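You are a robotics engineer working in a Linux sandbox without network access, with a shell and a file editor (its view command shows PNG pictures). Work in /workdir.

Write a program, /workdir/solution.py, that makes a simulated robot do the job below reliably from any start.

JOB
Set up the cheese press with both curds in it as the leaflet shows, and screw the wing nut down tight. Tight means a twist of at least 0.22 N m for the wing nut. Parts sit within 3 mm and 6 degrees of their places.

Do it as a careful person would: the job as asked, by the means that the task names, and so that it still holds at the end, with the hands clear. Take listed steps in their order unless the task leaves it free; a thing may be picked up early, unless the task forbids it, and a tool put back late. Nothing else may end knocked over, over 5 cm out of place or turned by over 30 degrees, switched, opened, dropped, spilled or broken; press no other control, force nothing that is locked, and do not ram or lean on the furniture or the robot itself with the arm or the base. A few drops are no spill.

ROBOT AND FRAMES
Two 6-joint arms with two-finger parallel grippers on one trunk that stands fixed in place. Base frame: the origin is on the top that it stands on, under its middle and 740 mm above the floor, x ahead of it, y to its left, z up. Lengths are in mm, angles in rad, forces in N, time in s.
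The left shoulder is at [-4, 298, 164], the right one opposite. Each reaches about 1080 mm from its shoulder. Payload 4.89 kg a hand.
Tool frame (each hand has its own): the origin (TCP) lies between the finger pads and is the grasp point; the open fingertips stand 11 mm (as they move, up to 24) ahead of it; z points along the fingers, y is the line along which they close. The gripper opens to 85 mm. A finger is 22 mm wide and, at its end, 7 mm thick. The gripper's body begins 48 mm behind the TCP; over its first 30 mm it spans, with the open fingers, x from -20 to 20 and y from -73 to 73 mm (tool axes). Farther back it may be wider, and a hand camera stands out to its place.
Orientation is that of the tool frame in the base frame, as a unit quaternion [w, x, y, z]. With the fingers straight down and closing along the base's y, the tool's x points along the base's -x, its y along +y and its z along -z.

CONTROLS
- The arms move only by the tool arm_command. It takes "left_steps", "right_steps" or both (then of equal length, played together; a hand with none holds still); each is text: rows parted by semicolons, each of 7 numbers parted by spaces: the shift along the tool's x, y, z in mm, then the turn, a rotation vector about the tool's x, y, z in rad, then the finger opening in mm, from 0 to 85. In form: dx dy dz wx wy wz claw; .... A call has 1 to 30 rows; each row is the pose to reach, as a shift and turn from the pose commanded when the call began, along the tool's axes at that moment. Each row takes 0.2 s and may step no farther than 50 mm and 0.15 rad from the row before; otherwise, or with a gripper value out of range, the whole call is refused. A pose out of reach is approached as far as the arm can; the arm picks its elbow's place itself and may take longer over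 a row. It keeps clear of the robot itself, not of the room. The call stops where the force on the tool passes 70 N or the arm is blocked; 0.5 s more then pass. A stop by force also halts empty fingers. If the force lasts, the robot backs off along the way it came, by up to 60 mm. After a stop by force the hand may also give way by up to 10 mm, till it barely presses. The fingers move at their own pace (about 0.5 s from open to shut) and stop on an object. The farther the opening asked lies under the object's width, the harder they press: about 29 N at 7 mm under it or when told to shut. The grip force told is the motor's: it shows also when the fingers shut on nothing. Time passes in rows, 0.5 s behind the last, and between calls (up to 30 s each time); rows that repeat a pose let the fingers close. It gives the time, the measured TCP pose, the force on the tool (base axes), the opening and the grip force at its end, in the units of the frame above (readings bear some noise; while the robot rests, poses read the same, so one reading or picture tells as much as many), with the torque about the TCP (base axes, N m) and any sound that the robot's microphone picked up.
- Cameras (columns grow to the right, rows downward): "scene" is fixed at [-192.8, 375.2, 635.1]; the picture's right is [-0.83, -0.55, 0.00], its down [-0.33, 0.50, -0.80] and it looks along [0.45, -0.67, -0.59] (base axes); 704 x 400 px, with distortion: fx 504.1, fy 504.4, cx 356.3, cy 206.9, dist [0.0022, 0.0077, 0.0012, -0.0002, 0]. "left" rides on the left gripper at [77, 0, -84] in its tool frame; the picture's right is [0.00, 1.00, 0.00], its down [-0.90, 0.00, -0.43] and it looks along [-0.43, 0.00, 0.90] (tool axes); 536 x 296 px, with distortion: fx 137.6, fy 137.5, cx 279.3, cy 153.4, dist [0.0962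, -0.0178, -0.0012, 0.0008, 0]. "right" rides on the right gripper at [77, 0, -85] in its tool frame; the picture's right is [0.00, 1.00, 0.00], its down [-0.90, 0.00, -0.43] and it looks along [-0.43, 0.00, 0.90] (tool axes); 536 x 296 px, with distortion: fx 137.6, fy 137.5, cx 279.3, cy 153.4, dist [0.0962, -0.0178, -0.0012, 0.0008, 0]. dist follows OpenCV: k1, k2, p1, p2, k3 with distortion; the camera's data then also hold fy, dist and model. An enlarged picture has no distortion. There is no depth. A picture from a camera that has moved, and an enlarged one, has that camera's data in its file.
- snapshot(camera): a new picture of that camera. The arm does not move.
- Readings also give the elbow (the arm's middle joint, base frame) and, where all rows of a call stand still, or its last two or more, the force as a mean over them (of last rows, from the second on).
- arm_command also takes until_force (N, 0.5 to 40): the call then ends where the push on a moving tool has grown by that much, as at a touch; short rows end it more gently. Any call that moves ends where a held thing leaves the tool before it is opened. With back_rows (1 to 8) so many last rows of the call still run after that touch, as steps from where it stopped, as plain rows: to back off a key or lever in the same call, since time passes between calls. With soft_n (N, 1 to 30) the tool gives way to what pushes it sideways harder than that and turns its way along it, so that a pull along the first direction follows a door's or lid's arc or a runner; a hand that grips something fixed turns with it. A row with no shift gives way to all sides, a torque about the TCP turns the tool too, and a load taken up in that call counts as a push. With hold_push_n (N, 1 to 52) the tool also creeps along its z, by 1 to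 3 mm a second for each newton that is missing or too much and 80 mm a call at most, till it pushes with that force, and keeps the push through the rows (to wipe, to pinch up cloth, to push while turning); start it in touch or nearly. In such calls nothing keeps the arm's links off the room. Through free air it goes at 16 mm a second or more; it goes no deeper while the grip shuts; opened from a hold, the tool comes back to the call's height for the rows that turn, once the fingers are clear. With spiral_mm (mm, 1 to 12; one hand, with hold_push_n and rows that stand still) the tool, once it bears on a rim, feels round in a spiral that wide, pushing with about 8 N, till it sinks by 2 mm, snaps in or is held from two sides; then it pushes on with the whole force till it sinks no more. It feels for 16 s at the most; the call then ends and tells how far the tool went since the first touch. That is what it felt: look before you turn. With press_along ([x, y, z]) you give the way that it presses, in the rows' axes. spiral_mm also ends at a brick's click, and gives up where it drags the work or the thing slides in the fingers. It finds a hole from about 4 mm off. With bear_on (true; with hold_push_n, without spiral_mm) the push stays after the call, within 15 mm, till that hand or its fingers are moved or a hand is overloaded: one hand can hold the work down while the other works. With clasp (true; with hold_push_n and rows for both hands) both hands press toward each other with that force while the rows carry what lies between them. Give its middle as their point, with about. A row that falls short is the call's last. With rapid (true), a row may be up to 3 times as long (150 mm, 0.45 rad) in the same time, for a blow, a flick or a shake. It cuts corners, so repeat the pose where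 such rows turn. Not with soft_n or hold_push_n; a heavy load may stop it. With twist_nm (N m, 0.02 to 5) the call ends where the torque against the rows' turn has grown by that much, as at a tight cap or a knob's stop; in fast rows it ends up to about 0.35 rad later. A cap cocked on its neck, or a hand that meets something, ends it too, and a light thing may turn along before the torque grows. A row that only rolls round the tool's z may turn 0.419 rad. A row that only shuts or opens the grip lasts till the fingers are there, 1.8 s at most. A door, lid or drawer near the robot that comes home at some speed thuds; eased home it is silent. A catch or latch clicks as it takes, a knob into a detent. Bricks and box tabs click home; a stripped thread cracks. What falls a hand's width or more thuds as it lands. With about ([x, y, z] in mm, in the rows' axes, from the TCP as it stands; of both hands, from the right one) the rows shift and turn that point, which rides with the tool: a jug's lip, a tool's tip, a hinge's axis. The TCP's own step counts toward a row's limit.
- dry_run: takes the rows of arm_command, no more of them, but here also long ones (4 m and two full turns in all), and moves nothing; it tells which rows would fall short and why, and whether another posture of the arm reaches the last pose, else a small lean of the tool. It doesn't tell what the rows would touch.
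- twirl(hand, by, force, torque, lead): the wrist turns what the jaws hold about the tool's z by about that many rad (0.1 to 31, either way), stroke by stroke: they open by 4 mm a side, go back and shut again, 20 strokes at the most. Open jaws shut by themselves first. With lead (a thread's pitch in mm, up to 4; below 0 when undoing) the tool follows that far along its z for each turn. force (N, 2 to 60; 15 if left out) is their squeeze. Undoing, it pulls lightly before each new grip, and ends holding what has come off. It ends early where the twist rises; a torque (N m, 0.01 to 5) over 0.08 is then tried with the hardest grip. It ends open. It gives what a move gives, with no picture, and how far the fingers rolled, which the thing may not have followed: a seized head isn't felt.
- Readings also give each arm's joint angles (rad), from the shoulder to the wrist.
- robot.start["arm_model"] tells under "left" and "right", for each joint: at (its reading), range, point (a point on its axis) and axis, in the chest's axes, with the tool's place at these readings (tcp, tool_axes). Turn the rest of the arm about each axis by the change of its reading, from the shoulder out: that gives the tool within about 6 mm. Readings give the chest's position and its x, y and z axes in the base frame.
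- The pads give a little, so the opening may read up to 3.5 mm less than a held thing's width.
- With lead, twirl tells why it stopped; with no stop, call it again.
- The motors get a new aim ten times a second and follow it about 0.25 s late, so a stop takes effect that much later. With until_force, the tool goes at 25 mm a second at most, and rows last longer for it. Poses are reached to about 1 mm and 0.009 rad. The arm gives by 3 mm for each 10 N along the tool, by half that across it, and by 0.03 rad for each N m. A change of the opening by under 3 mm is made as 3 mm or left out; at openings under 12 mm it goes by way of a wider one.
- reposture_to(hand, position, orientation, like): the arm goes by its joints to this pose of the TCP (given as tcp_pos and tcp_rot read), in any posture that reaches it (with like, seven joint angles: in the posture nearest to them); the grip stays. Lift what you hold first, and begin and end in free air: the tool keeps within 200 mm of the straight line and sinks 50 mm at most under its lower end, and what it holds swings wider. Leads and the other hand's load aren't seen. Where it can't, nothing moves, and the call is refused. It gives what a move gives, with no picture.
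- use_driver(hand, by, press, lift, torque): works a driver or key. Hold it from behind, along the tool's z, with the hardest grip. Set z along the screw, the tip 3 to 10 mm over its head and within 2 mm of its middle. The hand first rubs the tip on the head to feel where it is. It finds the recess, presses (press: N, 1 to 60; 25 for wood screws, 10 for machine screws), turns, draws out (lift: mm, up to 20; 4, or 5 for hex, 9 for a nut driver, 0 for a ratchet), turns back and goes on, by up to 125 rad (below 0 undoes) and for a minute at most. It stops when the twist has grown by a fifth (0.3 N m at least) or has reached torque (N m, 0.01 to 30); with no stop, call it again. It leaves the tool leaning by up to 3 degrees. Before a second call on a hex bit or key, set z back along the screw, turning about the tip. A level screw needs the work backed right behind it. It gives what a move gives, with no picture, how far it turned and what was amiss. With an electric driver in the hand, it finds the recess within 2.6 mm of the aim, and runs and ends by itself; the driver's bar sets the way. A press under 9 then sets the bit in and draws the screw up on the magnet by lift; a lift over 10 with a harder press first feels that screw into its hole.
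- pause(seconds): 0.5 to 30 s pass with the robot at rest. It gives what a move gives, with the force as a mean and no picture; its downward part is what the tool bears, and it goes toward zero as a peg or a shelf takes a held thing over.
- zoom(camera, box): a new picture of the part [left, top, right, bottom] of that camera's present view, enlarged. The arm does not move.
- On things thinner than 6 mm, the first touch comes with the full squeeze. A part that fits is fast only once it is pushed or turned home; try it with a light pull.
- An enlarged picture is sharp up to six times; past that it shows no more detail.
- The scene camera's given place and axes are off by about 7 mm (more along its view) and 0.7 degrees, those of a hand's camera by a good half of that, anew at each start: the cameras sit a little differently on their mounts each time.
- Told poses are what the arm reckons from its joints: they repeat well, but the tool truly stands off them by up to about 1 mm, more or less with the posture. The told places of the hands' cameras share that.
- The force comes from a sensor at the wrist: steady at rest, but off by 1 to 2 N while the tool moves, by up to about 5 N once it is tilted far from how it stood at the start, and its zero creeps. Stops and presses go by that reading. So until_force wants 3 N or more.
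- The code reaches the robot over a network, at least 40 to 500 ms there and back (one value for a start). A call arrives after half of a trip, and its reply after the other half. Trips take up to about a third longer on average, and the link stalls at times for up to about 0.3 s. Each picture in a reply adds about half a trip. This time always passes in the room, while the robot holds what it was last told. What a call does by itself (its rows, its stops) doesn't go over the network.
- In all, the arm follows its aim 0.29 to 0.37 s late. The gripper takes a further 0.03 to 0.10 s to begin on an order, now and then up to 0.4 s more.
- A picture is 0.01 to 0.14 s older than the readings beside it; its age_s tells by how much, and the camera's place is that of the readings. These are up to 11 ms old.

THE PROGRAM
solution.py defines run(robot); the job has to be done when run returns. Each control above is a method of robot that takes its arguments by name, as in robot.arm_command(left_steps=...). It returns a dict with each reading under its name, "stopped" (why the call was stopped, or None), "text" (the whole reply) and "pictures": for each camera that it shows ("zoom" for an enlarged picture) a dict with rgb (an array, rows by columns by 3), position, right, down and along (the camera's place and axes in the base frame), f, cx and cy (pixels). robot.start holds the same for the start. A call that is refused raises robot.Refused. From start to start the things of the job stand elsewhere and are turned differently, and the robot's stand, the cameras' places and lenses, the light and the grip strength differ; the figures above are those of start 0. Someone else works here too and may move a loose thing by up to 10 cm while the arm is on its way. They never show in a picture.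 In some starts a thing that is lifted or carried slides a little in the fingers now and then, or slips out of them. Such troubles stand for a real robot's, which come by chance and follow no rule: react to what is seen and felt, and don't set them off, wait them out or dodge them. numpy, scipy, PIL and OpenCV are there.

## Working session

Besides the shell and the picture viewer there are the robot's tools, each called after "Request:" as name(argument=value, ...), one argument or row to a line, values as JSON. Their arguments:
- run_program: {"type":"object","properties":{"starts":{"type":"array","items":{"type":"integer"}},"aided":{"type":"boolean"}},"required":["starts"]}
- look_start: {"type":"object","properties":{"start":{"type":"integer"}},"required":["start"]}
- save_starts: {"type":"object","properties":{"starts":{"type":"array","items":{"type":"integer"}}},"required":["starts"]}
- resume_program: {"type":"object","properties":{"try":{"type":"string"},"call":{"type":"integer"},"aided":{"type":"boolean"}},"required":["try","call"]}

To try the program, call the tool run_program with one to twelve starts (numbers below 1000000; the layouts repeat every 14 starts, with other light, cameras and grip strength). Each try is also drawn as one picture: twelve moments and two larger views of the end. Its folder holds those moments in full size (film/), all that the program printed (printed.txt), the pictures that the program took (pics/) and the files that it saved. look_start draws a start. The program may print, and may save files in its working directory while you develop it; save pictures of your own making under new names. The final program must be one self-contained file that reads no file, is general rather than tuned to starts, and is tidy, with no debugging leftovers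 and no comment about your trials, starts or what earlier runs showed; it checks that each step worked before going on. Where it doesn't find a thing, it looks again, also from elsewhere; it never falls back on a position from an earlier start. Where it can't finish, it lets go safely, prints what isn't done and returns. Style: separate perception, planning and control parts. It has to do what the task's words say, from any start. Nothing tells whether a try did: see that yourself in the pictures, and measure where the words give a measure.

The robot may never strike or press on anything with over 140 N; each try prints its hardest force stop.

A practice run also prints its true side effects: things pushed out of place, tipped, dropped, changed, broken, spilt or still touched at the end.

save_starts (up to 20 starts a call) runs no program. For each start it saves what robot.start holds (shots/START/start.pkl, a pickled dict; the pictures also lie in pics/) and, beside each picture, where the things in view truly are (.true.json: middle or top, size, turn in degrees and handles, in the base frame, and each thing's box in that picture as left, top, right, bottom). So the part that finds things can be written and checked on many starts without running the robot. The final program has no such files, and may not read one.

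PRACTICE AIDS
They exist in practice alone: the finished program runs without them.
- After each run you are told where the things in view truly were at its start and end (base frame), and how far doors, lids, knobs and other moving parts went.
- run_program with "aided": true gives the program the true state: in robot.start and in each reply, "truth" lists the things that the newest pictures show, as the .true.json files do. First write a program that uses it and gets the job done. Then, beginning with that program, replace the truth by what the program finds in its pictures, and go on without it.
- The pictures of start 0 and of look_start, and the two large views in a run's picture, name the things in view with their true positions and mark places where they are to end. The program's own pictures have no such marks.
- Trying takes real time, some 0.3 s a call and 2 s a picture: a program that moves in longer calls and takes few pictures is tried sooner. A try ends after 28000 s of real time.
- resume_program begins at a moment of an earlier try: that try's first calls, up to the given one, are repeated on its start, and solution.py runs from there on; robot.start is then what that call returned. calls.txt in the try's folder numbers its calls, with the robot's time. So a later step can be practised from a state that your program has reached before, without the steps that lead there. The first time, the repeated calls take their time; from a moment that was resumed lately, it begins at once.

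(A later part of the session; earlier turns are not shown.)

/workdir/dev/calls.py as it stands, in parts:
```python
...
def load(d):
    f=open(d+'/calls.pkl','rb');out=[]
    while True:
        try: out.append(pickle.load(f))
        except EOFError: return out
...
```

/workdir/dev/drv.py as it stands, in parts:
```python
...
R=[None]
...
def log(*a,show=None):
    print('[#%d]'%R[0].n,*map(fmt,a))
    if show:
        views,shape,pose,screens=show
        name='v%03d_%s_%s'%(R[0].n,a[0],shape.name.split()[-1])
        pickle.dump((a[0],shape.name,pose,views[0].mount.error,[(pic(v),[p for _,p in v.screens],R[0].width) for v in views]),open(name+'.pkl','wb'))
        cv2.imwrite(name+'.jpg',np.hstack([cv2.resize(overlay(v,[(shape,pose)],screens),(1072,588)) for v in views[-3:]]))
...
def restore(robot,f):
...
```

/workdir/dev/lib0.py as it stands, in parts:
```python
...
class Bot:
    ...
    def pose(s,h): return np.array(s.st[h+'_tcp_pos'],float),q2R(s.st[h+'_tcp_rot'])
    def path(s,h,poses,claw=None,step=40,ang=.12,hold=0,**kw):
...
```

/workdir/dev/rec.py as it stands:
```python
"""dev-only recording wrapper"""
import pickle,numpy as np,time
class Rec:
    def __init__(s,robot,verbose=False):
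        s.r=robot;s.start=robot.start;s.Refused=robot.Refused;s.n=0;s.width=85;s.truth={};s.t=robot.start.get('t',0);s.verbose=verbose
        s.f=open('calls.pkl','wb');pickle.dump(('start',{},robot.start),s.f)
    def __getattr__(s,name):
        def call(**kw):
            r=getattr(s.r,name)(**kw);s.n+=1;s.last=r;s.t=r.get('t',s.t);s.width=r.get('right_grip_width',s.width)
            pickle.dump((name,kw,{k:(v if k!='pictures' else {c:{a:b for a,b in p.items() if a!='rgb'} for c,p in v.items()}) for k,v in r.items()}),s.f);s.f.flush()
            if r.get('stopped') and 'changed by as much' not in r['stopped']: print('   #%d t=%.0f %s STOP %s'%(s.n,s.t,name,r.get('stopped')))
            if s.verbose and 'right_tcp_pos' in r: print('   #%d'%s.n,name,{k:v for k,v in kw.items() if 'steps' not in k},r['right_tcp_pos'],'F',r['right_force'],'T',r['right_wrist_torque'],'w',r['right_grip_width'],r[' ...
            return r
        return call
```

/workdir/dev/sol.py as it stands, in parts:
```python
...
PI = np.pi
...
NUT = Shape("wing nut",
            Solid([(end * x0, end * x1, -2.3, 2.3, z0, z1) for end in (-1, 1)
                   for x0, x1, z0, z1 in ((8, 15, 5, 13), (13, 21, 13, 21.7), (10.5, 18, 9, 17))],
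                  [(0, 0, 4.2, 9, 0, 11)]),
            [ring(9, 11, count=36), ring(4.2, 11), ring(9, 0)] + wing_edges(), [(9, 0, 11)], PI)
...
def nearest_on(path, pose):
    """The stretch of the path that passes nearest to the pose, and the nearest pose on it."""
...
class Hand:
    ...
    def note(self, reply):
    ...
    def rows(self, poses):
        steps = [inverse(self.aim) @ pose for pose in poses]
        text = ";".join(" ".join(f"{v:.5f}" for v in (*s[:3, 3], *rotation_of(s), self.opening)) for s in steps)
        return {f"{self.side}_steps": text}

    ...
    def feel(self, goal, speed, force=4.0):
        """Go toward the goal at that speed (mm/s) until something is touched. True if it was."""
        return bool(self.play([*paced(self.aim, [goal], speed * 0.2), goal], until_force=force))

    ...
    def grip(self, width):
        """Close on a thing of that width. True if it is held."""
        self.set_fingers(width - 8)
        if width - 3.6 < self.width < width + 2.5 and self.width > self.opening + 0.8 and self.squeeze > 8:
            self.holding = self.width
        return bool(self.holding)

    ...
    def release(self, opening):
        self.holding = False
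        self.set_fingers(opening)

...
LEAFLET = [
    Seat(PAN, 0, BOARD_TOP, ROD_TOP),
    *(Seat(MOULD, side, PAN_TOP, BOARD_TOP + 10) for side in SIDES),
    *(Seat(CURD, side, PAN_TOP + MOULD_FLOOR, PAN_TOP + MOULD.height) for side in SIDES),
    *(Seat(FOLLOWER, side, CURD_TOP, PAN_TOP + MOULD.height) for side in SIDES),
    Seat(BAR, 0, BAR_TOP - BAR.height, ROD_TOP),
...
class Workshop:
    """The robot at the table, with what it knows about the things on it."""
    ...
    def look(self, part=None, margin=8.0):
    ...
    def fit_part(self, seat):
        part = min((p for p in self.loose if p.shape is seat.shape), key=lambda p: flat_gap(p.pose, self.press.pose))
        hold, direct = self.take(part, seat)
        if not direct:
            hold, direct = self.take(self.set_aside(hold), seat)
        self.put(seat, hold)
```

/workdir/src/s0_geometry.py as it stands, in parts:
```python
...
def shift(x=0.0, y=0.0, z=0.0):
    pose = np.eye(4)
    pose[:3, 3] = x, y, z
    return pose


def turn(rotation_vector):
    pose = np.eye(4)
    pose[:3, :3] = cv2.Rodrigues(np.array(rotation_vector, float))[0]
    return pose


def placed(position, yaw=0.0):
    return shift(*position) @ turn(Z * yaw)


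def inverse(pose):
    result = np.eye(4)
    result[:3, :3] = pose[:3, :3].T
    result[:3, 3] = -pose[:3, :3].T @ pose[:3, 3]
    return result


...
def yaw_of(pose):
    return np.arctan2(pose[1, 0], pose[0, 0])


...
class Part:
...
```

View /workdir/dev/a.png

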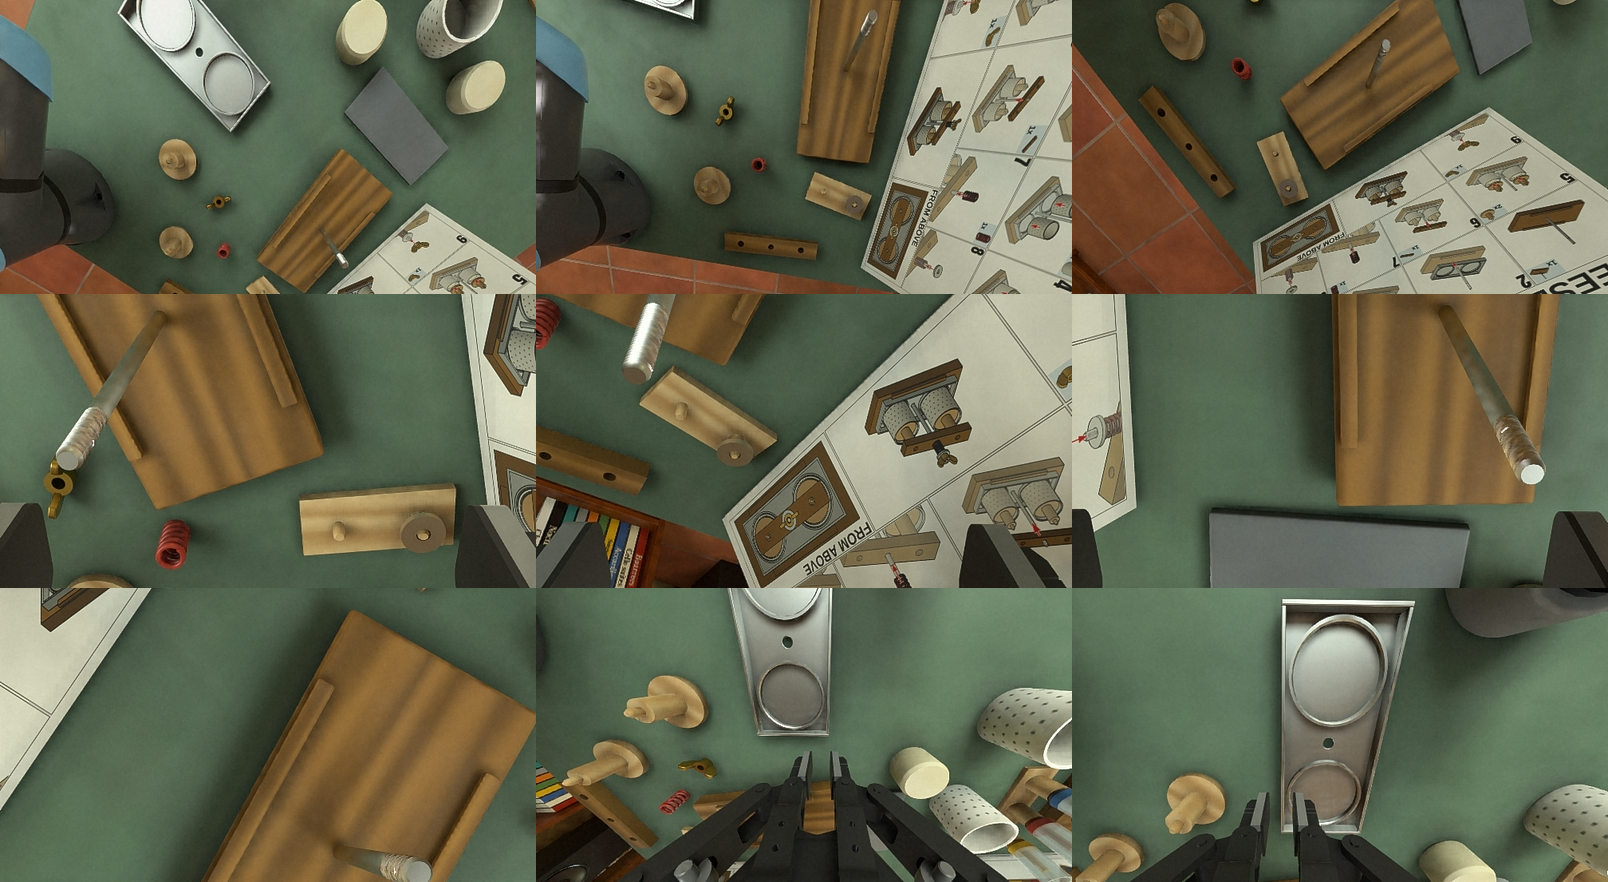

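Request:
run_program(
  starts=[9],
  aided=true,
)

```text
start 9: the program ran to its end; ended at 491 s after 258 calls; force stops 0; side effects: none; picture: runs/016_start9/film.png
truly, at the start (base frame, mm): press base middle [367.0, -182.0, 90.0], turned -95.0 degrees; whey pan middle [230.0, -200.0, 8.0], turned -92.0 degrees; cheese mould middle [143.0, 61.0, 31.0], turned 161.0 degrees; curd middle [415.0, 109.0, 21.0], turned 141.0 degrees; follower middle [209.0, -366.0, 27.0], turned 158.0 degrees; cheese mould middle [268.0, 84.0, 31.0], turned -83.0 degrees; curd middle [247.0, -32.0, 21.0], turned 67.0 degrees; follower middle [319.0, -381.0, 27.0], turned -79.0 degrees; crossbar middle [346.0, -463.0, 8.0], turned 173.0 degrees; spring middle [153.0, -234.0, 15.0], turned 13.0 degrees; washer middle [448.0, -362.0, 22.0], turned -95.0 degrees; wing nut middle [480.0, -476.0, 11.0], turned 8.0 degrees; peg block middle [422.0, -360.0, 13.0], turned -5.0 degrees; cheese pressing frame leaflet middle [612.0, -237.0, 133.0], turned -90.0 degrees; airlock middle [423.0, 215.0, 43.0], turned -90.0 degrees; curd slate middle [398.0, -7.0, 4.0], turned -90.0 degrees
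truly, at the end (base frame, mm): press base middle [367.0, -182.0, 90.0], turned -95.0 degrees; whey pan middle [366.0, -182.0, 32.0], turned -95.0 degrees; cheese mould middle [372.0, -129.0, 59.0], turned -141.0 degrees; curd middle [372.0, -128.0, 52.0], turned 145.0 degrees; follower middle [371.0, -128.0, 100.0], turned 175.0 degrees; cheese mould middle [361.0, -234.0, 59.0], turned 161.0 degrees; follower middle [361.0, -234.0, 100.0], turned 10.0 degrees; crossbar middle [366.0, -181.0, 125.0], turned -95.0 degrees; spring middle [367.0, -182.0, 148.0], turned -49.0 degrees; washer middle [367.0, -181.0, 165.0], turned -80.0 degrees; wing nut middle [480.0, -476.0, 11.0], turned 8.0 degrees; curd slate middle [398.0, -7.0, 4.0], turned -90.0 degrees; cheese pressing frame leaflet middle [612.0, -237.0, 133.0], turned -90.0 degrees; peg block middle [422.0, -360.0, 13.0], turned -5.0 degrees; stoneware flagon middle [343.0, 672.0, 68.0], turned -82.0 degrees; stoneware flagon middle [458.0, 672.0, 68.0], turned -102.0 degrees
.33 -0.23 10.14] 17.00 [ 0.9  0.  -0.6]
[#168] home False [ 0.05 -0.38  0.04] [0.2 0.2 0. ]
[#171] refit follower 1 [-0.8   0.76 -0.94] -0.00 0.34 0.67
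[#171] checkpoint 5 t 323.90
[#171] grasp Hold(width=22, opening=44, point=(0, 0, 34), bite=10, cost=0.0) 154.22 1.71 True
[#175] refit follower 2 [-0.38  0.35 -1.2 ] 0.00 0.00 0.73
[#180] load follower [ 1.25 -0.03  0.66] [ 0.01 -0.15  0.  ] 0.75
[#184] refit cheese mould 2 [0.08 0.25 0.13] 0.00 0.56 0.71
[#186] load follower [-0.1   0.05  0.17] [ 0.07 -0.04  0.  ] 0.77
[#188] entry False [ 0.28 -0.02 10.33] 17.00 [ 0.6 -1.5 -0.8]
[#189] home False [-0.02 -0.22  0.03] [ 0.8 -1.8 -0.9]
[#192] refit follower 1 [ 0.15  1.45 -0.87] 0.01 0.39 0.62
[#192] checkpoint 6 t 362.60
[#192] grasp Hold(width=30, opening=52, point=(0, 0, 9), bite=6, cost=0) 180.00 0.84 True
[#196] refit crossbar 2 [-0.65  0.36 -1.16] 0.20 0.00 0.88
[#201] load crossbar [0.1  0.07 0.15] [-0.01  0.11 -0.08] 0.89
[#205] refit rod 2 [-0.15  0.16 -0.71] 0.00 0.00 0.77
[#206] refit press base 1 [-0.29  0.24 -1.25] 0.05 0.00 0.69
[#208] load crossbar [ 0.04 -0.12  0.05] [-0.   -0.02  0.04] 0.76
[#210] entry False [ 0.24 -0.13 55.32] 63.00 [ 0.1  0.  -0.7]
[#211] slide False [ 0.14 -0.23 11.52] [ 0.4  0.5 -0.4]
[#212] home True [ 0.24  0.05 -0.78] [0.8 0.1 0.5]
[#215] refit crossbar 1 [-0.4   0.96 -1.04] -0.13 0.07 0.80
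[#215] checkpoint 7 t 409.20
[#215] grasp Hold(width=19, opening=40, point=(0, 0, 18), bite=8, cost=0.0) 165.68 1.26 True
[#219] refit spring 2 [-0.97 -0.5  -1.71] 0.00 0.00 0.78
[#224] load spring [ 0.19 -0.18  0.87] [-0.07 -1.11  0.  ] 0.77
[#228] refit rod 2 [ 0.2   0.04 -1.03] 0.00 0.00 0.70
[#230] load spring [-0.94 -0.07 -0.09] [-0.03 -1.18  0.  ] 0.69
[#232] entry False [ 0.06  0.39 40.01] 47.00 [ 1.  -0.2 -0.4]
[#233] slide False [-0.14 -0.01 11.71] [ 1.  -0.5 -0.1]
[#234] home False [ 0.23  0.41 -2.1 ] [ 1.2 -0.8  1.7]
[#237] refit spring 1 [-0.6  -0.07 -1.  ] -0.00 0.15 0.72
[#237] checkpoint 8 t 451.40
[#237] grasp Hold(width=28, opening=46, point=(0, 0, 2), bite=3.5, cost=0.0) 180.00 1.25 True
[#241] refit washer 2 [-1.09 -0.03 -1.08] 0.00 0.00 0.78
[#246] load washer [0.16 0.17 0.07] [ 0.   -0.28  0.  ] 0.82
[#250] refit rod 2 [-0.31  0.12 -0.99] 0.00 0.00 0.64
[#252] load washer [ 0.04 -0.    0.02] [-0.01  0.24 -0.  ] 0.84
[#254] entry False [-0.06 -0.8   9.92] 17.00 [0.4 0.3 0. ]
[#255] home True [ 0.09  0.04 -0.88] [0.4 0.6 0.8]
[#258] refit washer 1 [-0.05  0.2  -0.34] 0.00 0.05 0.83
[#258] checkpoint 9 t 490.60
```

```bash
cd /workdir; cat > solution.py <<'E'
import sys; sys.path.insert(0,'/workdir/dev')
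from drv import *
def screw(self,target,grip):
    h=self.hand;robot=R[0]
    def st(tag): 
        n=[t for t in robot.last.get('truth') or [] if t['name'] in('wing nut','press base','washer','crossbar')]
        log(tag,'z',(h.pose@self.load.pose)[:3,3],'yaw',np.degrees(yaw_of(h.pose)),'F',h.force,'T',h.torque,h.width,h.squeeze,[(t['centre'][2],t['yaw']) for t in n],[l for l in robot.last['text'].split('\n') if not l.startswith(('left','right','chest','t:'))])
    t=h.feel(shift(z=-2)@target@grip,4,3);st('touch %s'%t)
    axis=placed(target[:3,3]);j=h.joints[5];log('twist',j)
    def turned(a,dz=0): return shift(z=dz)@axis@turn(-Z*a)@inverse(axis)@h.aim
    def spin(a,n,**k):
        start=h.aim;rows=[axis@turn(-Z*a*(i+1)/n)@inverse(axis)@start for i in range(n)]
        r=robot.arm_command(**h.rows(rows+[rows[-1]]),**k);h.note(r);h.aim=rows[-1] if not r['stopped'] else nearest_on([start]+rows,h.pose)[1]
        if 'hold_push_n' in k: h.aim=shift(z=h.pose[2,3]-h.aim[2,3])@h.aim
        return r['stopped']
    for k in range(6):
        s=spin(PI,24,hold_push_n=3,twist_nm=.25);st('turned')
        h.release(60);st('open')
        if s: break
        spin(-PI,22);h.grip(18);st('regrip')
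        self.look(Part(NUT,h.pose@self.load.pose),20)
Workshop.screw=screw
def run(robot):
    robot=R[0]=Rec(robot,verbose=False); robot.n=258
    w=restore(robot,'/workdir/runs/016_start9/state_9.pkl')
    w.fit_part(LEAFLET[-1])
E
```

```text
(no output)
```

Request:
resume_program(
  try="016_start9",
  call=258,
  aided=true,
)

```text
start 9: the program ran to its end; ended at 614 s after 47 calls; force stops 0; side effects: press washer is still touched; press nut is still touched; picture: runs/017_start9/film.png
truly, at the start (base frame, mm): press base middle [367.0, -182.0, 90.0], turned -95.0 degrees; whey pan middle [230.0, -200.0, 8.0], turned -92.0 degrees; cheese mould middle [143.0, 61.0, 31.0], turned 161.0 degrees; curd middle [415.0, 109.0, 21.0], turned 141.0 degrees; follower middle [209.0, -366.0, 27.0], turned 158.0 degrees; cheese mould middle [268.0, 84.0, 31.0], turned -83.0 degrees; curd middle [247.0, -32.0, 21.0], turned 67.0 degrees; follower middle [319.0, -381.0, 27.0], turned -79.0 degrees; crossbar middle [346.0, -463.0, 8.0], turned 173.0 degrees; spring middle [153.0, -234.0, 15.0], turned 13.0 degrees; washer middle [448.0, -362.0, 22.0], turned -95.0 degrees; wing nut middle [480.0, -476.0, 11.0], turned 8.0 degrees; peg block middle [422.0, -360.0, 13.0], turned -5.0 degrees; cheese pressing frame leaflet middle [612.0, -237.0, 133.0], turned -90.0 degrees; airlock middle [423.0, 215.0, 43.0], turned -90.0 degrees; curd slate middle [398.0, -7.0, 4.0], turned -90.0 degrees
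truly, at the end (base frame, mm): press base middle [367.0, -182.0, 90.0], turned -95.0 degrees; whey pan middle [366.0, -182.0, 32.0], turned -95.0 degrees; cheese mould middle [371.0, -129.0, 59.0], turned -141.0 degrees; curd middle [372.0, -129.0, 52.0], turned 145.0 degrees; follower middle [371.0, -128.0, 100.0], turned 175.0 degrees; cheese mould middle [361.0, -234.0, 59.0], turned 161.0 degrees; follower middle [361.0, -234.0, 100.0], turned 10.0 degrees; crossbar middle [367.0, -181.0, 125.0], turned -95.0 degrees; spring middle [367.0, -182.0, 148.0], turned -56.0 degrees; washer middle [367.0, -181.0, 165.0], turned -90.0 degrees; wing nut middle [367.0, -182.0, 181.0], turned 86.0 degrees; curd slate middle [398.0, -7.0, 4.0], turned -90.0 degrees; peg block middle [422.0, -360.0, 13.0], turned -5.0 degrees; cheese pressing frame leaflet middle [612.0, -237.0, 133.0], turned -90.0 degrees; stoneware flagon middle [343.0, 672.0, 68.0], turned -82.0 degrees; stoneware flagon middle [458.0, 672.0, 68.0], turned -102.0 degrees
] yaw 84.57 F [ 3.5 -0.3  2.7] T [-0.09  0.03  0.05] 18.10 26.40 [(90.0, -95.0), (125.0, -95.0), (165.0, -80.0), (184.0, 85.0)] []
[#282] open z [ 366.15 -182.27  170.16] yaw 84.49 F [0.7 0.3 0.1] T [-0.04  0.09  0.02] 60.00 0.10 [(90.0, -95.0), (125.0, -95.0), (165.0, -80.0), (184.0, 85.0)] []
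[#284] regrip z [ 366.88 -182.02  169.15] yaw -95.43 F [ 3.  -0.1  1. ] T [-0.03  0.03  0.01] 18.10 26.30 [(90.0, -95.0), (125.0, -95.0), (165.0, -80.0), (184.0, 85.0)] []
[#286] turned z [ 366.93 -181.99  168.66] yaw 84.16 F [3.2 0.1 2.7] T [-0.07  0.06  0.04] 18.10 26.60 [(90.0, -95.0), (125.0, -95.0), (165.0, -80.0), (183.0, -95.0)] []
[#287] open z [ 366.11 -182.02  167.16] yaw 84.49 F [0.6 0.5 0. ] T [-0.07  0.09  0.  ] 60.00 0.10 [(90.0, -95.0), (125.0, -95.0), (165.0, -80.0), (183.0, -95.0)] []
[#289] regrip z [ 366.73 -181.73  167.35] yaw -95.43 F [1.  0.3 0.2] T [-0.06 -0.03  0.  ] 18.10 25.40 [(90.0, -95.0), (125.0, -95.0), (165.0, -80.0), (183.0, -95.0)] []
[#291] turned z [ 366.85 -182.44  166.66] yaw 84.32 F [ 3.  -1.3  5.5] T [-0.09  0.07  0.03] 18.10 25.30 [(90.0, -95.0), (125.0, -95.0), (165.0, -80.0), (182.0, 85.0)] []
[#292] open z [ 366.85 -182.44  166.56] yaw 84.16 F [ 0.4  0.1 -0.1] T [-0.02  0.05 -0.01] 60.00 0.10 [(90.0, -95.0), (125.0, -95.0), (165.0, -80.0), (182.0, 85.0)] []
[#294] regrip z [ 366.74 -182.25  165.35] yaw -95.59 F [1.4 0.5 0.6] T [-0.08  0.02  0.01] 18.10 23.20 [(90.0, -95.0), (125.0, -95.0), (165.0, -80.0), (182.0, 85.0)] []
[#296] turned z [ 366.93 -182.19  164.86] yaw 84.41 F [-0.4  0.1  2.7] T [-0.09 -0.02  0.04] 18.10 23.40 [(90.0, -95.0), (125.0, -95.0), (165.0, -80.0), (182.0, -95.0)] []
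[#297] open z [ 366.19 -181.93  163.96] yaw 84.33 F [ 0.1  0.3 -0.1] T [-0.04  0.02  0.  ] 60.00 0.10 [(90.0, -95.0), (125.0, -95.0), (165.0, -80.0), (182.0, -95.0)] []
[#299] regrip z [ 366.68 -181.62  163.15] yaw -95.68 F [ 1.7  0.1 -0.6] T [-0.04  0.08  0.03] 18.10 25.00 [(90.0, -95.0), (125.0, -95.0), (165.0, -80.0), (182.0, -95.0)] []
[#301] turned z [ 366.57 -182.13  162.76] yaw 84.32 F [ 3.  -1.3  2.1] T [-0.04  0.03  0.05] 18.10 23.90 [(90.0, -95.0), (125.0, -96.0), (165.0, -89.0), (181.0, 86.0)] []
[#302] open z [ 366.53 -182.09  162.66] yaw 84.32 F [ 0.6  0.  -0.1] T [0.   0.07 0.01] 60.80 0.10 [(90.0, -95.0), (125.0, -95.0), (165.0, -89.0), (181.0, 86.0)] []
[#304] regrip z [ 366.7  -181.31  162.55] yaw -95.59 F [0.2 0.5 4.7] T [-0.02  0.12  0.01] 18.10 23.10 [(90.0, -95.0), (125.0, -95.0), (165.0, -90.0), (181.0, 86.0)] []
```

```bash
cd /workdir; ls; ls src dev; wc -l src/*.py; cat src/s0_geometry.py
```

```text
dev
pics
runs
shots
solution.py
src
start0
dev:
__pycache__
a.png
b.png
ba0.py
c.png
cal004.npy
calls.py
cover.py
drv.py
geo.py
geo2.py
lay.py
lib0.py
mast.py
mk.py
mont.py
o_bar1.png
o_base1.png
o_base2.png
o_blk1.png
o_crd1.png
o_fol1.png
o_fol2.png
o_mld1.png
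o_mld2.png
o_nut1.png
o_nut2.png
o_pan1.png
o_pan2.png
o_rod1.png
o_rod2.png
o_spr1.png
o_wash1.png
r1.png
r2.png
r3.png
r4.png
r5.png
r6.png
rec.py
rectify.py
scenes0.png
scenes1.png
scenes2.png
scenes3.png
sol.py
t1.py
t2.py
t3.py
t4.py
t5.py
t6.py
t7.py
t8.py
t9.py
viz.py

src:
s0_geometry.py
s1a_fit.py
s2a_arm.py
s2b_plan.py
s3_control.py
s4_job.py
  314 src/s0_geometry.py
  216 src/s1a_fit.py
  102 src/s2a_arm.py
  246 src/s2b_plan.py
  163 src/s3_control.py
  256 src/s4_job.py
 1297 total
"""Assemble the cheese press as its leaflet shows and screw the wing nut tight.

The right hand does the work and looks with its own camera; the left one stands aside.
Lengths are in mm and angles in rad. A pose is a 4 x 4 matrix in the base frame.

    GEOMETRY    poses and the shapes of the kit and the hand
    PERCEPTION  finding the parts and fitting their outlines to pictures
    PLANNING    arm kinematics, clearances, grasps and paths
    CONTROL     moving, gripping, feeling and taking pictures
    THE JOB     the leaflet's steps, each with its check
"""
import copy
import functools
import itertools
from dataclasses import dataclass, field

import cv2
import numpy as np
from scipy import ndimage
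from scipy.spatial import cKDTree
from scipy.spatial.transform import Rotation

# ======================================================================================
# GEOMETRY
# ======================================================================================

PI = np.pi
X, Y, Z = np.eye(3)


def shift(x=0.0, y=0.0, z=0.0):
    pose = np.eye(4)
    pose[:3, 3] = x, y, z
    return pose


def turn(rotation_vector):
    pose = np.eye(4)
    pose[:3, :3] = cv2.Rodrigues(np.array(rotation_vector, float))[0]
    return pose


def placed(position, yaw=0.0):
    return shift(*position) @ turn(Z * yaw)


def inverse(pose):
    result = np.eye(4)
    result[:3, :3] = pose[:3, :3].T
    result[:3, 3] = -pose[:3, :3].T @ pose[:3, 3]
    return result


def apply(pose, points):
    return np.asarray(points, float) @ pose[:3, :3].T + pose[:3, 3]


def rotation_of(pose):
    return Rotation.from_matrix(pose[:3, :3]).as_rotvec()


def yaw_of(pose):
    return np.arctan2(pose[1, 0], pose[0, 0])


def lean_of(pose):
    """The angle between the pose's z and the vertical."""
    return np.arccos(np.clip(pose[2, 2], -1, 1))


def wrapped(angle, period=2 * PI):
    return (angle + period / 2) % period - period / 2


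def length(vectors):
    return np.linalg.norm(vectors, axis=-1)


def unit(vectors):
    return vectors / (length(vectors)[..., None] + 1e-12)


def flat_gap(pose, other):
    return length(pose[:2, 3] - other[:2, 3])


def between(start, end, share):
    """The pose at that share of the straight way from start to end."""
    pose = start @ turn(rotation_of(inverse(start) @ end) * share)
    pose[:3, 3] = start[:3, 3] + share * (end[:3, 3] - start[:3, 3])
    return pose


def tool_down(position, heading, tilt=0.0):
    """A hand that points down, with its camera looking toward heading; tilt raises that look."""
    return placed(position, heading) @ turn(Y * (PI - tilt))


class Solid:
    """A union of boxes (x0, x1, y0, y1, z0, z1) and upright tubes (x, y, bore, radius, z0, z1)."""

    def __init__(self, boxes=(), tubes=()):
        boxes = np.sort(np.array(boxes, float).reshape(-1, 3, 2), axis=2)
        self.low, self.high = boxes[..., 0], boxes[..., 1]
        self.tubes = np.array(tubes, float).reshape(-1, 6)
        around = [[(x - r, x + r), (y - r, y + r), (z0, z1)] for x, y, _, r, z0, z1 in self.tubes]
        self.corners = np.array([corner for box in [*boxes, *around] for corner in itertools.product(*box)])
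        self.bounds = self.corners.min(axis=0), self.corners.max(axis=0)

    def distance(self, points):
        """How far each point lies outside; below zero inside."""
        points = points[:, None]
        over = np.maximum(self.low - points, points - self.high)
        x, y, bore, radius, z0, z1 = self.tubes.T
        radial = np.hypot(points[..., 0] - x, points[..., 1] - y)
        ring = np.stack([np.maximum(radial - radius, np.where(bore > 0, bore - radial, -radius)),
                         np.maximum(z0 - points[..., 2], points[..., 2] - z1)], axis=-1)
        gaps = [length(np.maximum(d, 0)) + np.minimum(d.max(axis=-1), 0) for d in (over, ring)]
        return np.hstack(gaps).min(axis=1)

    def hides(self, points, eye, grow):
        """Whether the solid, grown by that much, stands between each point and the eye."""
        points = points[:, None]
        ray = eye - points + 1e-7
        a, b = (self.low - grow - points) / ray, (self.high + grow - points) / ray
        enter, leave = np.minimum(a, b).max(axis=-1), np.maximum(a, b).min(axis=-1)
        hidden = (np.maximum(enter, 0) < np.minimum(leave, 1)).any(axis=1)

        x, y, bore, radius, z0, z1 = self.tubes.T
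        a, b = (z0 - grow - points[..., 2]) / ray[..., 2], (z1 + grow - points[..., 2]) / ray[..., 2]
        dx, dy = points[..., 0] - x, points[..., 1] - y
        square = ray[..., 0] ** 2 + ray[..., 1] ** 2
        nearest = -(dx * ray[..., 0] + dy * ray[..., 1]) / square
        miss = (dx ** 2 + dy ** 2) / square - nearest ** 2
        outer = np.sqrt(np.maximum((radius + grow) ** 2 / square - miss, 0))
        inner = np.sqrt(np.maximum(np.where(bore > 0, bore - grow, 0) ** 2 / square - miss, 0))
        enter = np.maximum(np.maximum(np.minimum(a, b), nearest - outer), 0)
        leave = np.minimum(np.minimum(np.maximum(a, b), nearest + outer), 1)
        through_bore = (nearest - inner <= enter) & (leave <= nearest + inner)
        return hidden | ((enter < leave) & ~through_bore).any(axis=1)

    def surface(self, spacing):
        def span(a, b):
            return np.linspace(a, b, int(np.ceil((b - a) / spacing)) + 1)

        points = []
        for low, high in zip(self.low, self.high):
            grid = np.stack(np.meshgrid(*map(span, low, high)), axis=-1).reshape(-1, 3)
            points.append(grid[((grid == low) | (grid == high)).any(axis=1)])
        for x, y, bore, radius, z0, z1 in self.tubes:
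            for r, z in itertools.product(span(bore, radius), span(z0, z1)):
                if r == radius or z in (z0, z1):
                    points.append(ring(r, z, x, y, count=int(2 * PI * r / spacing) + 3)[0])
        return np.vstack(points)


def ring(radius, z, x=0.0, y=0.0, count=None):
    """Points and tangents along a level circle."""
    angle = np.linspace(0, 2 * PI, count or int(np.clip(2.5 * radius, 24, 56)), endpoint=False)
    cos, sin, zero = np.cos(angle), np.sin(angle), np.zeros_like(angle)
    return np.c_[x + radius * cos, y + radius * sin, z + zero], np.c_[-sin, cos, zero]


def line(start, end, count=None):
    start, end = np.array(start, float), np.array(end, float)
    count = count or int(np.clip(1.6 * np.sqrt(length(end - start)), 3, 24))
    share = (np.arange(count)[:, None] + 0.5) / count
    return start + share * (end - start), np.tile(unit(end - start), (count, 1))


def rectangle(half_x, half_y, z):
    corners = [(half_x, half_y, z), (-half_x, half_y, z), (-half_x, -half_y, z), (half_x, -half_y, z)]
    return [line(corners[k - 1], corners[k]) for k in range(4)]


def block(half_x, half_y, z0, z1):
    uprights = [line((sx * half_x, sy * half_y, z0), (sx * half_x, sy * half_y, z1))
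                for sx in (-1, 1) for sy in (-1, 1)]
    return rectangle(half_x, half_y, z0) + rectangle(half_x, half_y, z1) + uprights


class Shape:
    """A part in its own frame: it stands on z = 0 and its long side lies along x.

    edges are its sharp edges, posts its upright cylinders (radius, z0, z1), whose outline depends
    on the eye. It looks the same again after a turn by period; 0 means that it is round. A
    reversible part is the same upside down.
    """

    def __init__(self, name, solid, edges, posts=(), period=0.0, reversible=False):
        self.name, self.solid, self.posts, self.period, self.reversible = name, solid, posts, period, reversible
        self.points = np.vstack([points for points, _ in edges])
        self.tangents = np.vstack([tangents for _, tangents in edges])
        self.cloud = solid.surface(5.0)
        self.height = self.cloud[:, 2].max()
        self.radius = length(self.cloud[:, :2]).max()
        self.scale = np.ones(3)

    def squeezed(self, width):
        """The same shape, with its outline pressed to that width along y."""
        shape = copy.copy(self)
        shape.scale = np.array([1, width / (2 * self.radius), 1])
        return shape

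    def guises(self, pose):
        """All poses that put the shape where this one does."""
        if not self.period and lean_of(pose) > 0.02:
            pose = pose @ turn(Z * np.arctan2(pose[2, 1], pose[2, 0]))
        flips = [np.eye(4), shift(z=self.height) @ turn(Y * PI)][:1 + self.reversible]
        return [pose @ flip @ turn(Z * spin) for flip in flips
                for spin in np.arange(0, 2 * PI - 0.01, self.period or PI / 12)]

    def outline(self, eye):
        """The edge points and their tangents that an eye at that place sees."""
        edges, eye = [(self.points, self.tangents)], eye / self.scale
        bearing, away = np.arctan2(eye[1], eye[0]), length(eye[:2])
        for radius, z0, z1 in self.posts:
            if away > 1.2 * radius:
                for side in bearing + np.array([-1, 1]) * np.arccos(radius / away):
                    x, y = radius * np.cos(side), radius * np.sin(side)
                    edges.append(line((x, y, z0), (x, y, z1), int(3 * np.sqrt(z1 - z0))))
        points, tangents = (np.vstack(column) for column in zip(*edges))
        seen = ~self.solid.hides(points, eye, -0.12)
        return points[seen] * self.scale, unit(tangents[seen] * self.scale)


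def wing_edges():
    profile = [(9, 2.2), (15.3, 5), (21.8, 13.5), (21.2, 19.5), (18.5, 22), (13, 22), (9, 13)]
    return [line((end * x0, side, z0), (end * x1, side, z1))
            for end in (-1, 1) for side in (-2.4, 2.4)
            for (x0, z0), (x1, z1) in zip(profile, profile[1:])]


BOARD_TOP, RAIL_TOP, ROD_TOP, ROD_RADIUS = 24.0, 30.0, 180.0, 4.0
PAN_FLOOR, MOULD_FLOOR, SEAT_OFFSET, FOLLOWER_SHOULDER = 4.0, 3.0, 52.0, 44.0

PRESS = Shape("press base",
              Solid([(-110, 110, -55, 55, 0, BOARD_TOP), (-70, 70, 43, 51, BOARD_TOP, RAIL_TOP),
                     (-70, 70, -51, -43, BOARD_TOP, RAIL_TOP)], [(0, 0, 0, ROD_RADIUS, BOARD_TOP, ROD_TOP - 1)]),
              block(110, 55, 0, BOARD_TOP) + [ring(3.05, ROD_TOP)]
              + [line((-70, y, RAIL_TOP), (70, y, RAIL_TOP)) for y in (-51, -43, 43, 51)],
              [(ROD_RADIUS, BOARD_TOP + 8, ROD_TOP - 2)], PI)
ROD_END = Shape("rod", Solid(tubes=[(0, 0, 0, ROD_RADIUS, -40, -1.8), (0, 0, 0, 3.05, -2, 0)]),
                [ring(3.05, 0, count=32), ring(ROD_RADIUS, -1.8, count=32)], [(ROD_RADIUS, -40, -2)])
PAN = Shape("whey pan",
            Solid([(-94, 94, -42, 42, 0, PAN_FLOOR), (-94, 94, 40, 42, 0, 16), (-94, 94, -42, -40, 0, 16),
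                   (92, 94, -42, 42, 0, 16), (-94, -92, -42, 42, 0, 16)],
                  [(side * SEAT_OFFSET, 0, 34.5, 36.5, 0, 10) for side in (-1, 1)]),
            block(94, 42, 0, 16) + rectangle(92, 40, 16) + [ring(4.75, PAN_FLOOR, count=32)]
            + [ring(radius, 10, side * SEAT_OFFSET, count=32) for side in (-1, 1) for radius in (34.5, 36.5)],
            period=PI)
MOULD = Shape("cheese mould", Solid(tubes=[(0, 0, 29.5, 32.5, 0, 62), (0, 0, 0, 32.5, 0, MOULD_FLOOR)]),
              [ring(32.5, 62), ring(29.5, 62), ring(32.5, 0)], [(32.5, 0, 62)])
CURD = Shape("curd", Solid(tubes=[(0, 0, 0, 27.4, 4, 38), (0, 0, 0, 24.4, 0, 42)]),
             [ring(24.4, 42), ring(27.4, 38), ring(27.4, 4), ring(24.4, 0)], [(27.4, 4, 38)], reversible=True)
FOLLOWER = Shape("follower",
                 Solid(tubes=[(0, 0, 0, 28.5, 0, 10), (0, 0, 0, 11, 10, FOLLOWER_SHOULDER),
                              (0, 0, 0, 3.9, FOLLOWER_SHOULDER, 51), (0, 0, 0, 2.3, 51, 54)]),
                 [ring(28.5, 0), ring(28.5, 10), ring(11, 10), ring(11, FOLLOWER_SHOULDER), ring(2.3, 54, count=10)],
                 [(11, 10, FOLLOWER_SHOULDER), (3.9, FOLLOWER_SHOULDER, 50)])
BAR = Shape("crossbar", Solid([(-80, 80, -15, 15, 0, 16)]),
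            block(80, 15, 0, 16) + [ring(4.7, 16)] + [ring(5.3, 16, side * SEAT_OFFSET) for side in (-1, 1)],
            period=PI, reversible=True)
SPRING = Shape("spring", Solid(tubes=[(0, 0, 6.2, 9.4, 1, 29), (0, 0, 7.3, 8.3, 0, 30)]),
               [ring(9.4, 29), ring(6.2, 29), ring(9.4, 1), ring(6.2, 1)], [(9.4, 1, 29)], reversible=True)
WASHER = Shape("washer", Solid(tubes=[(0, 0, 4.5, 14, 0, 4)]),
               [ring(14, 4, count=48), ring(4.5, 4), ring(14, 0)], reversible=True)
NUT = Shape("wing nut",
            Solid([(end * x0, end * x1, -2.3, 2.3, z0, z1) for end in (-1, 1)
                   for x0, x1, z0, z1 in ((8, 15, 5, 13), (13, 21, 13, 21.7), (10.5, 18, 9, 17))],
                  [(0, 0, 4.2, 9, 0, 11)]),
            [ring(9, 11, count=36), ring(4.2, 11), ring(9, 0)] + wing_edges(), [(9, 0, 11)], PI)
PEG_BLOCK = Shape("peg block", Solid([(-50, 50, -22, 22, 0, 8)]), block(50, 22, 0, 8), period=PI)

OPEN = 85.0


def finger_reach(opening):
    """How far the fingertips stand ahead of the TCP: they swing on links as they close."""
    return np.sqrt(57.15 ** 2 - (opening / 2 - 4.9) ** 2) - 32.3


@functools.lru_cache(maxsize=None)
def gripper(opening):
    """Solids in the tool frame: the fingertips, the rest of the hand, and what the camera sees of it."""
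    half, tip = opening / 2, finger_reach(opening)

    def pairs(*finger):
        return [(-x, x, side * max(half + y0, 0), side * min(half + y1, 73), z0, z1)
                for side in (-1, 1) for x, y0, y1, z0, z1 in finger]

    tips = pairs((11, 0, 7, tip - 38, tip), (7.5, 7, 13, tip - 40, tip - 6))
    links = pairs((15, 0, 16, tip - 50, tip - 38), (15, 0, 33, tip - 62, tip - 44), (20, -8, 42, -62, tip - 61))
    body = [(-20, 20, -73, 73, -100, -52), (-59, -30, -20, 20, -125, -82),
            (62, 102, -20, 20, -122, -82), (30, 70, -12, 12, -125, -104)]
    return Solid(tips), Solid(links + body, [(0, 0, 0, 39, -160, -98)]), Solid(tips + links + body[:1])


@dataclass(eq=False)
class Part:
    shape: Shape
    pose: np.ndarray

    @property
    def middle(self):
        return apply(self.pose, Z * self.shape.height / 2)

    @property
    def cloud(self):
        return apply(self.pose, self.shape.cloud)

    @property
    def screen(self):
        return self.shape.solid, self.pose
```

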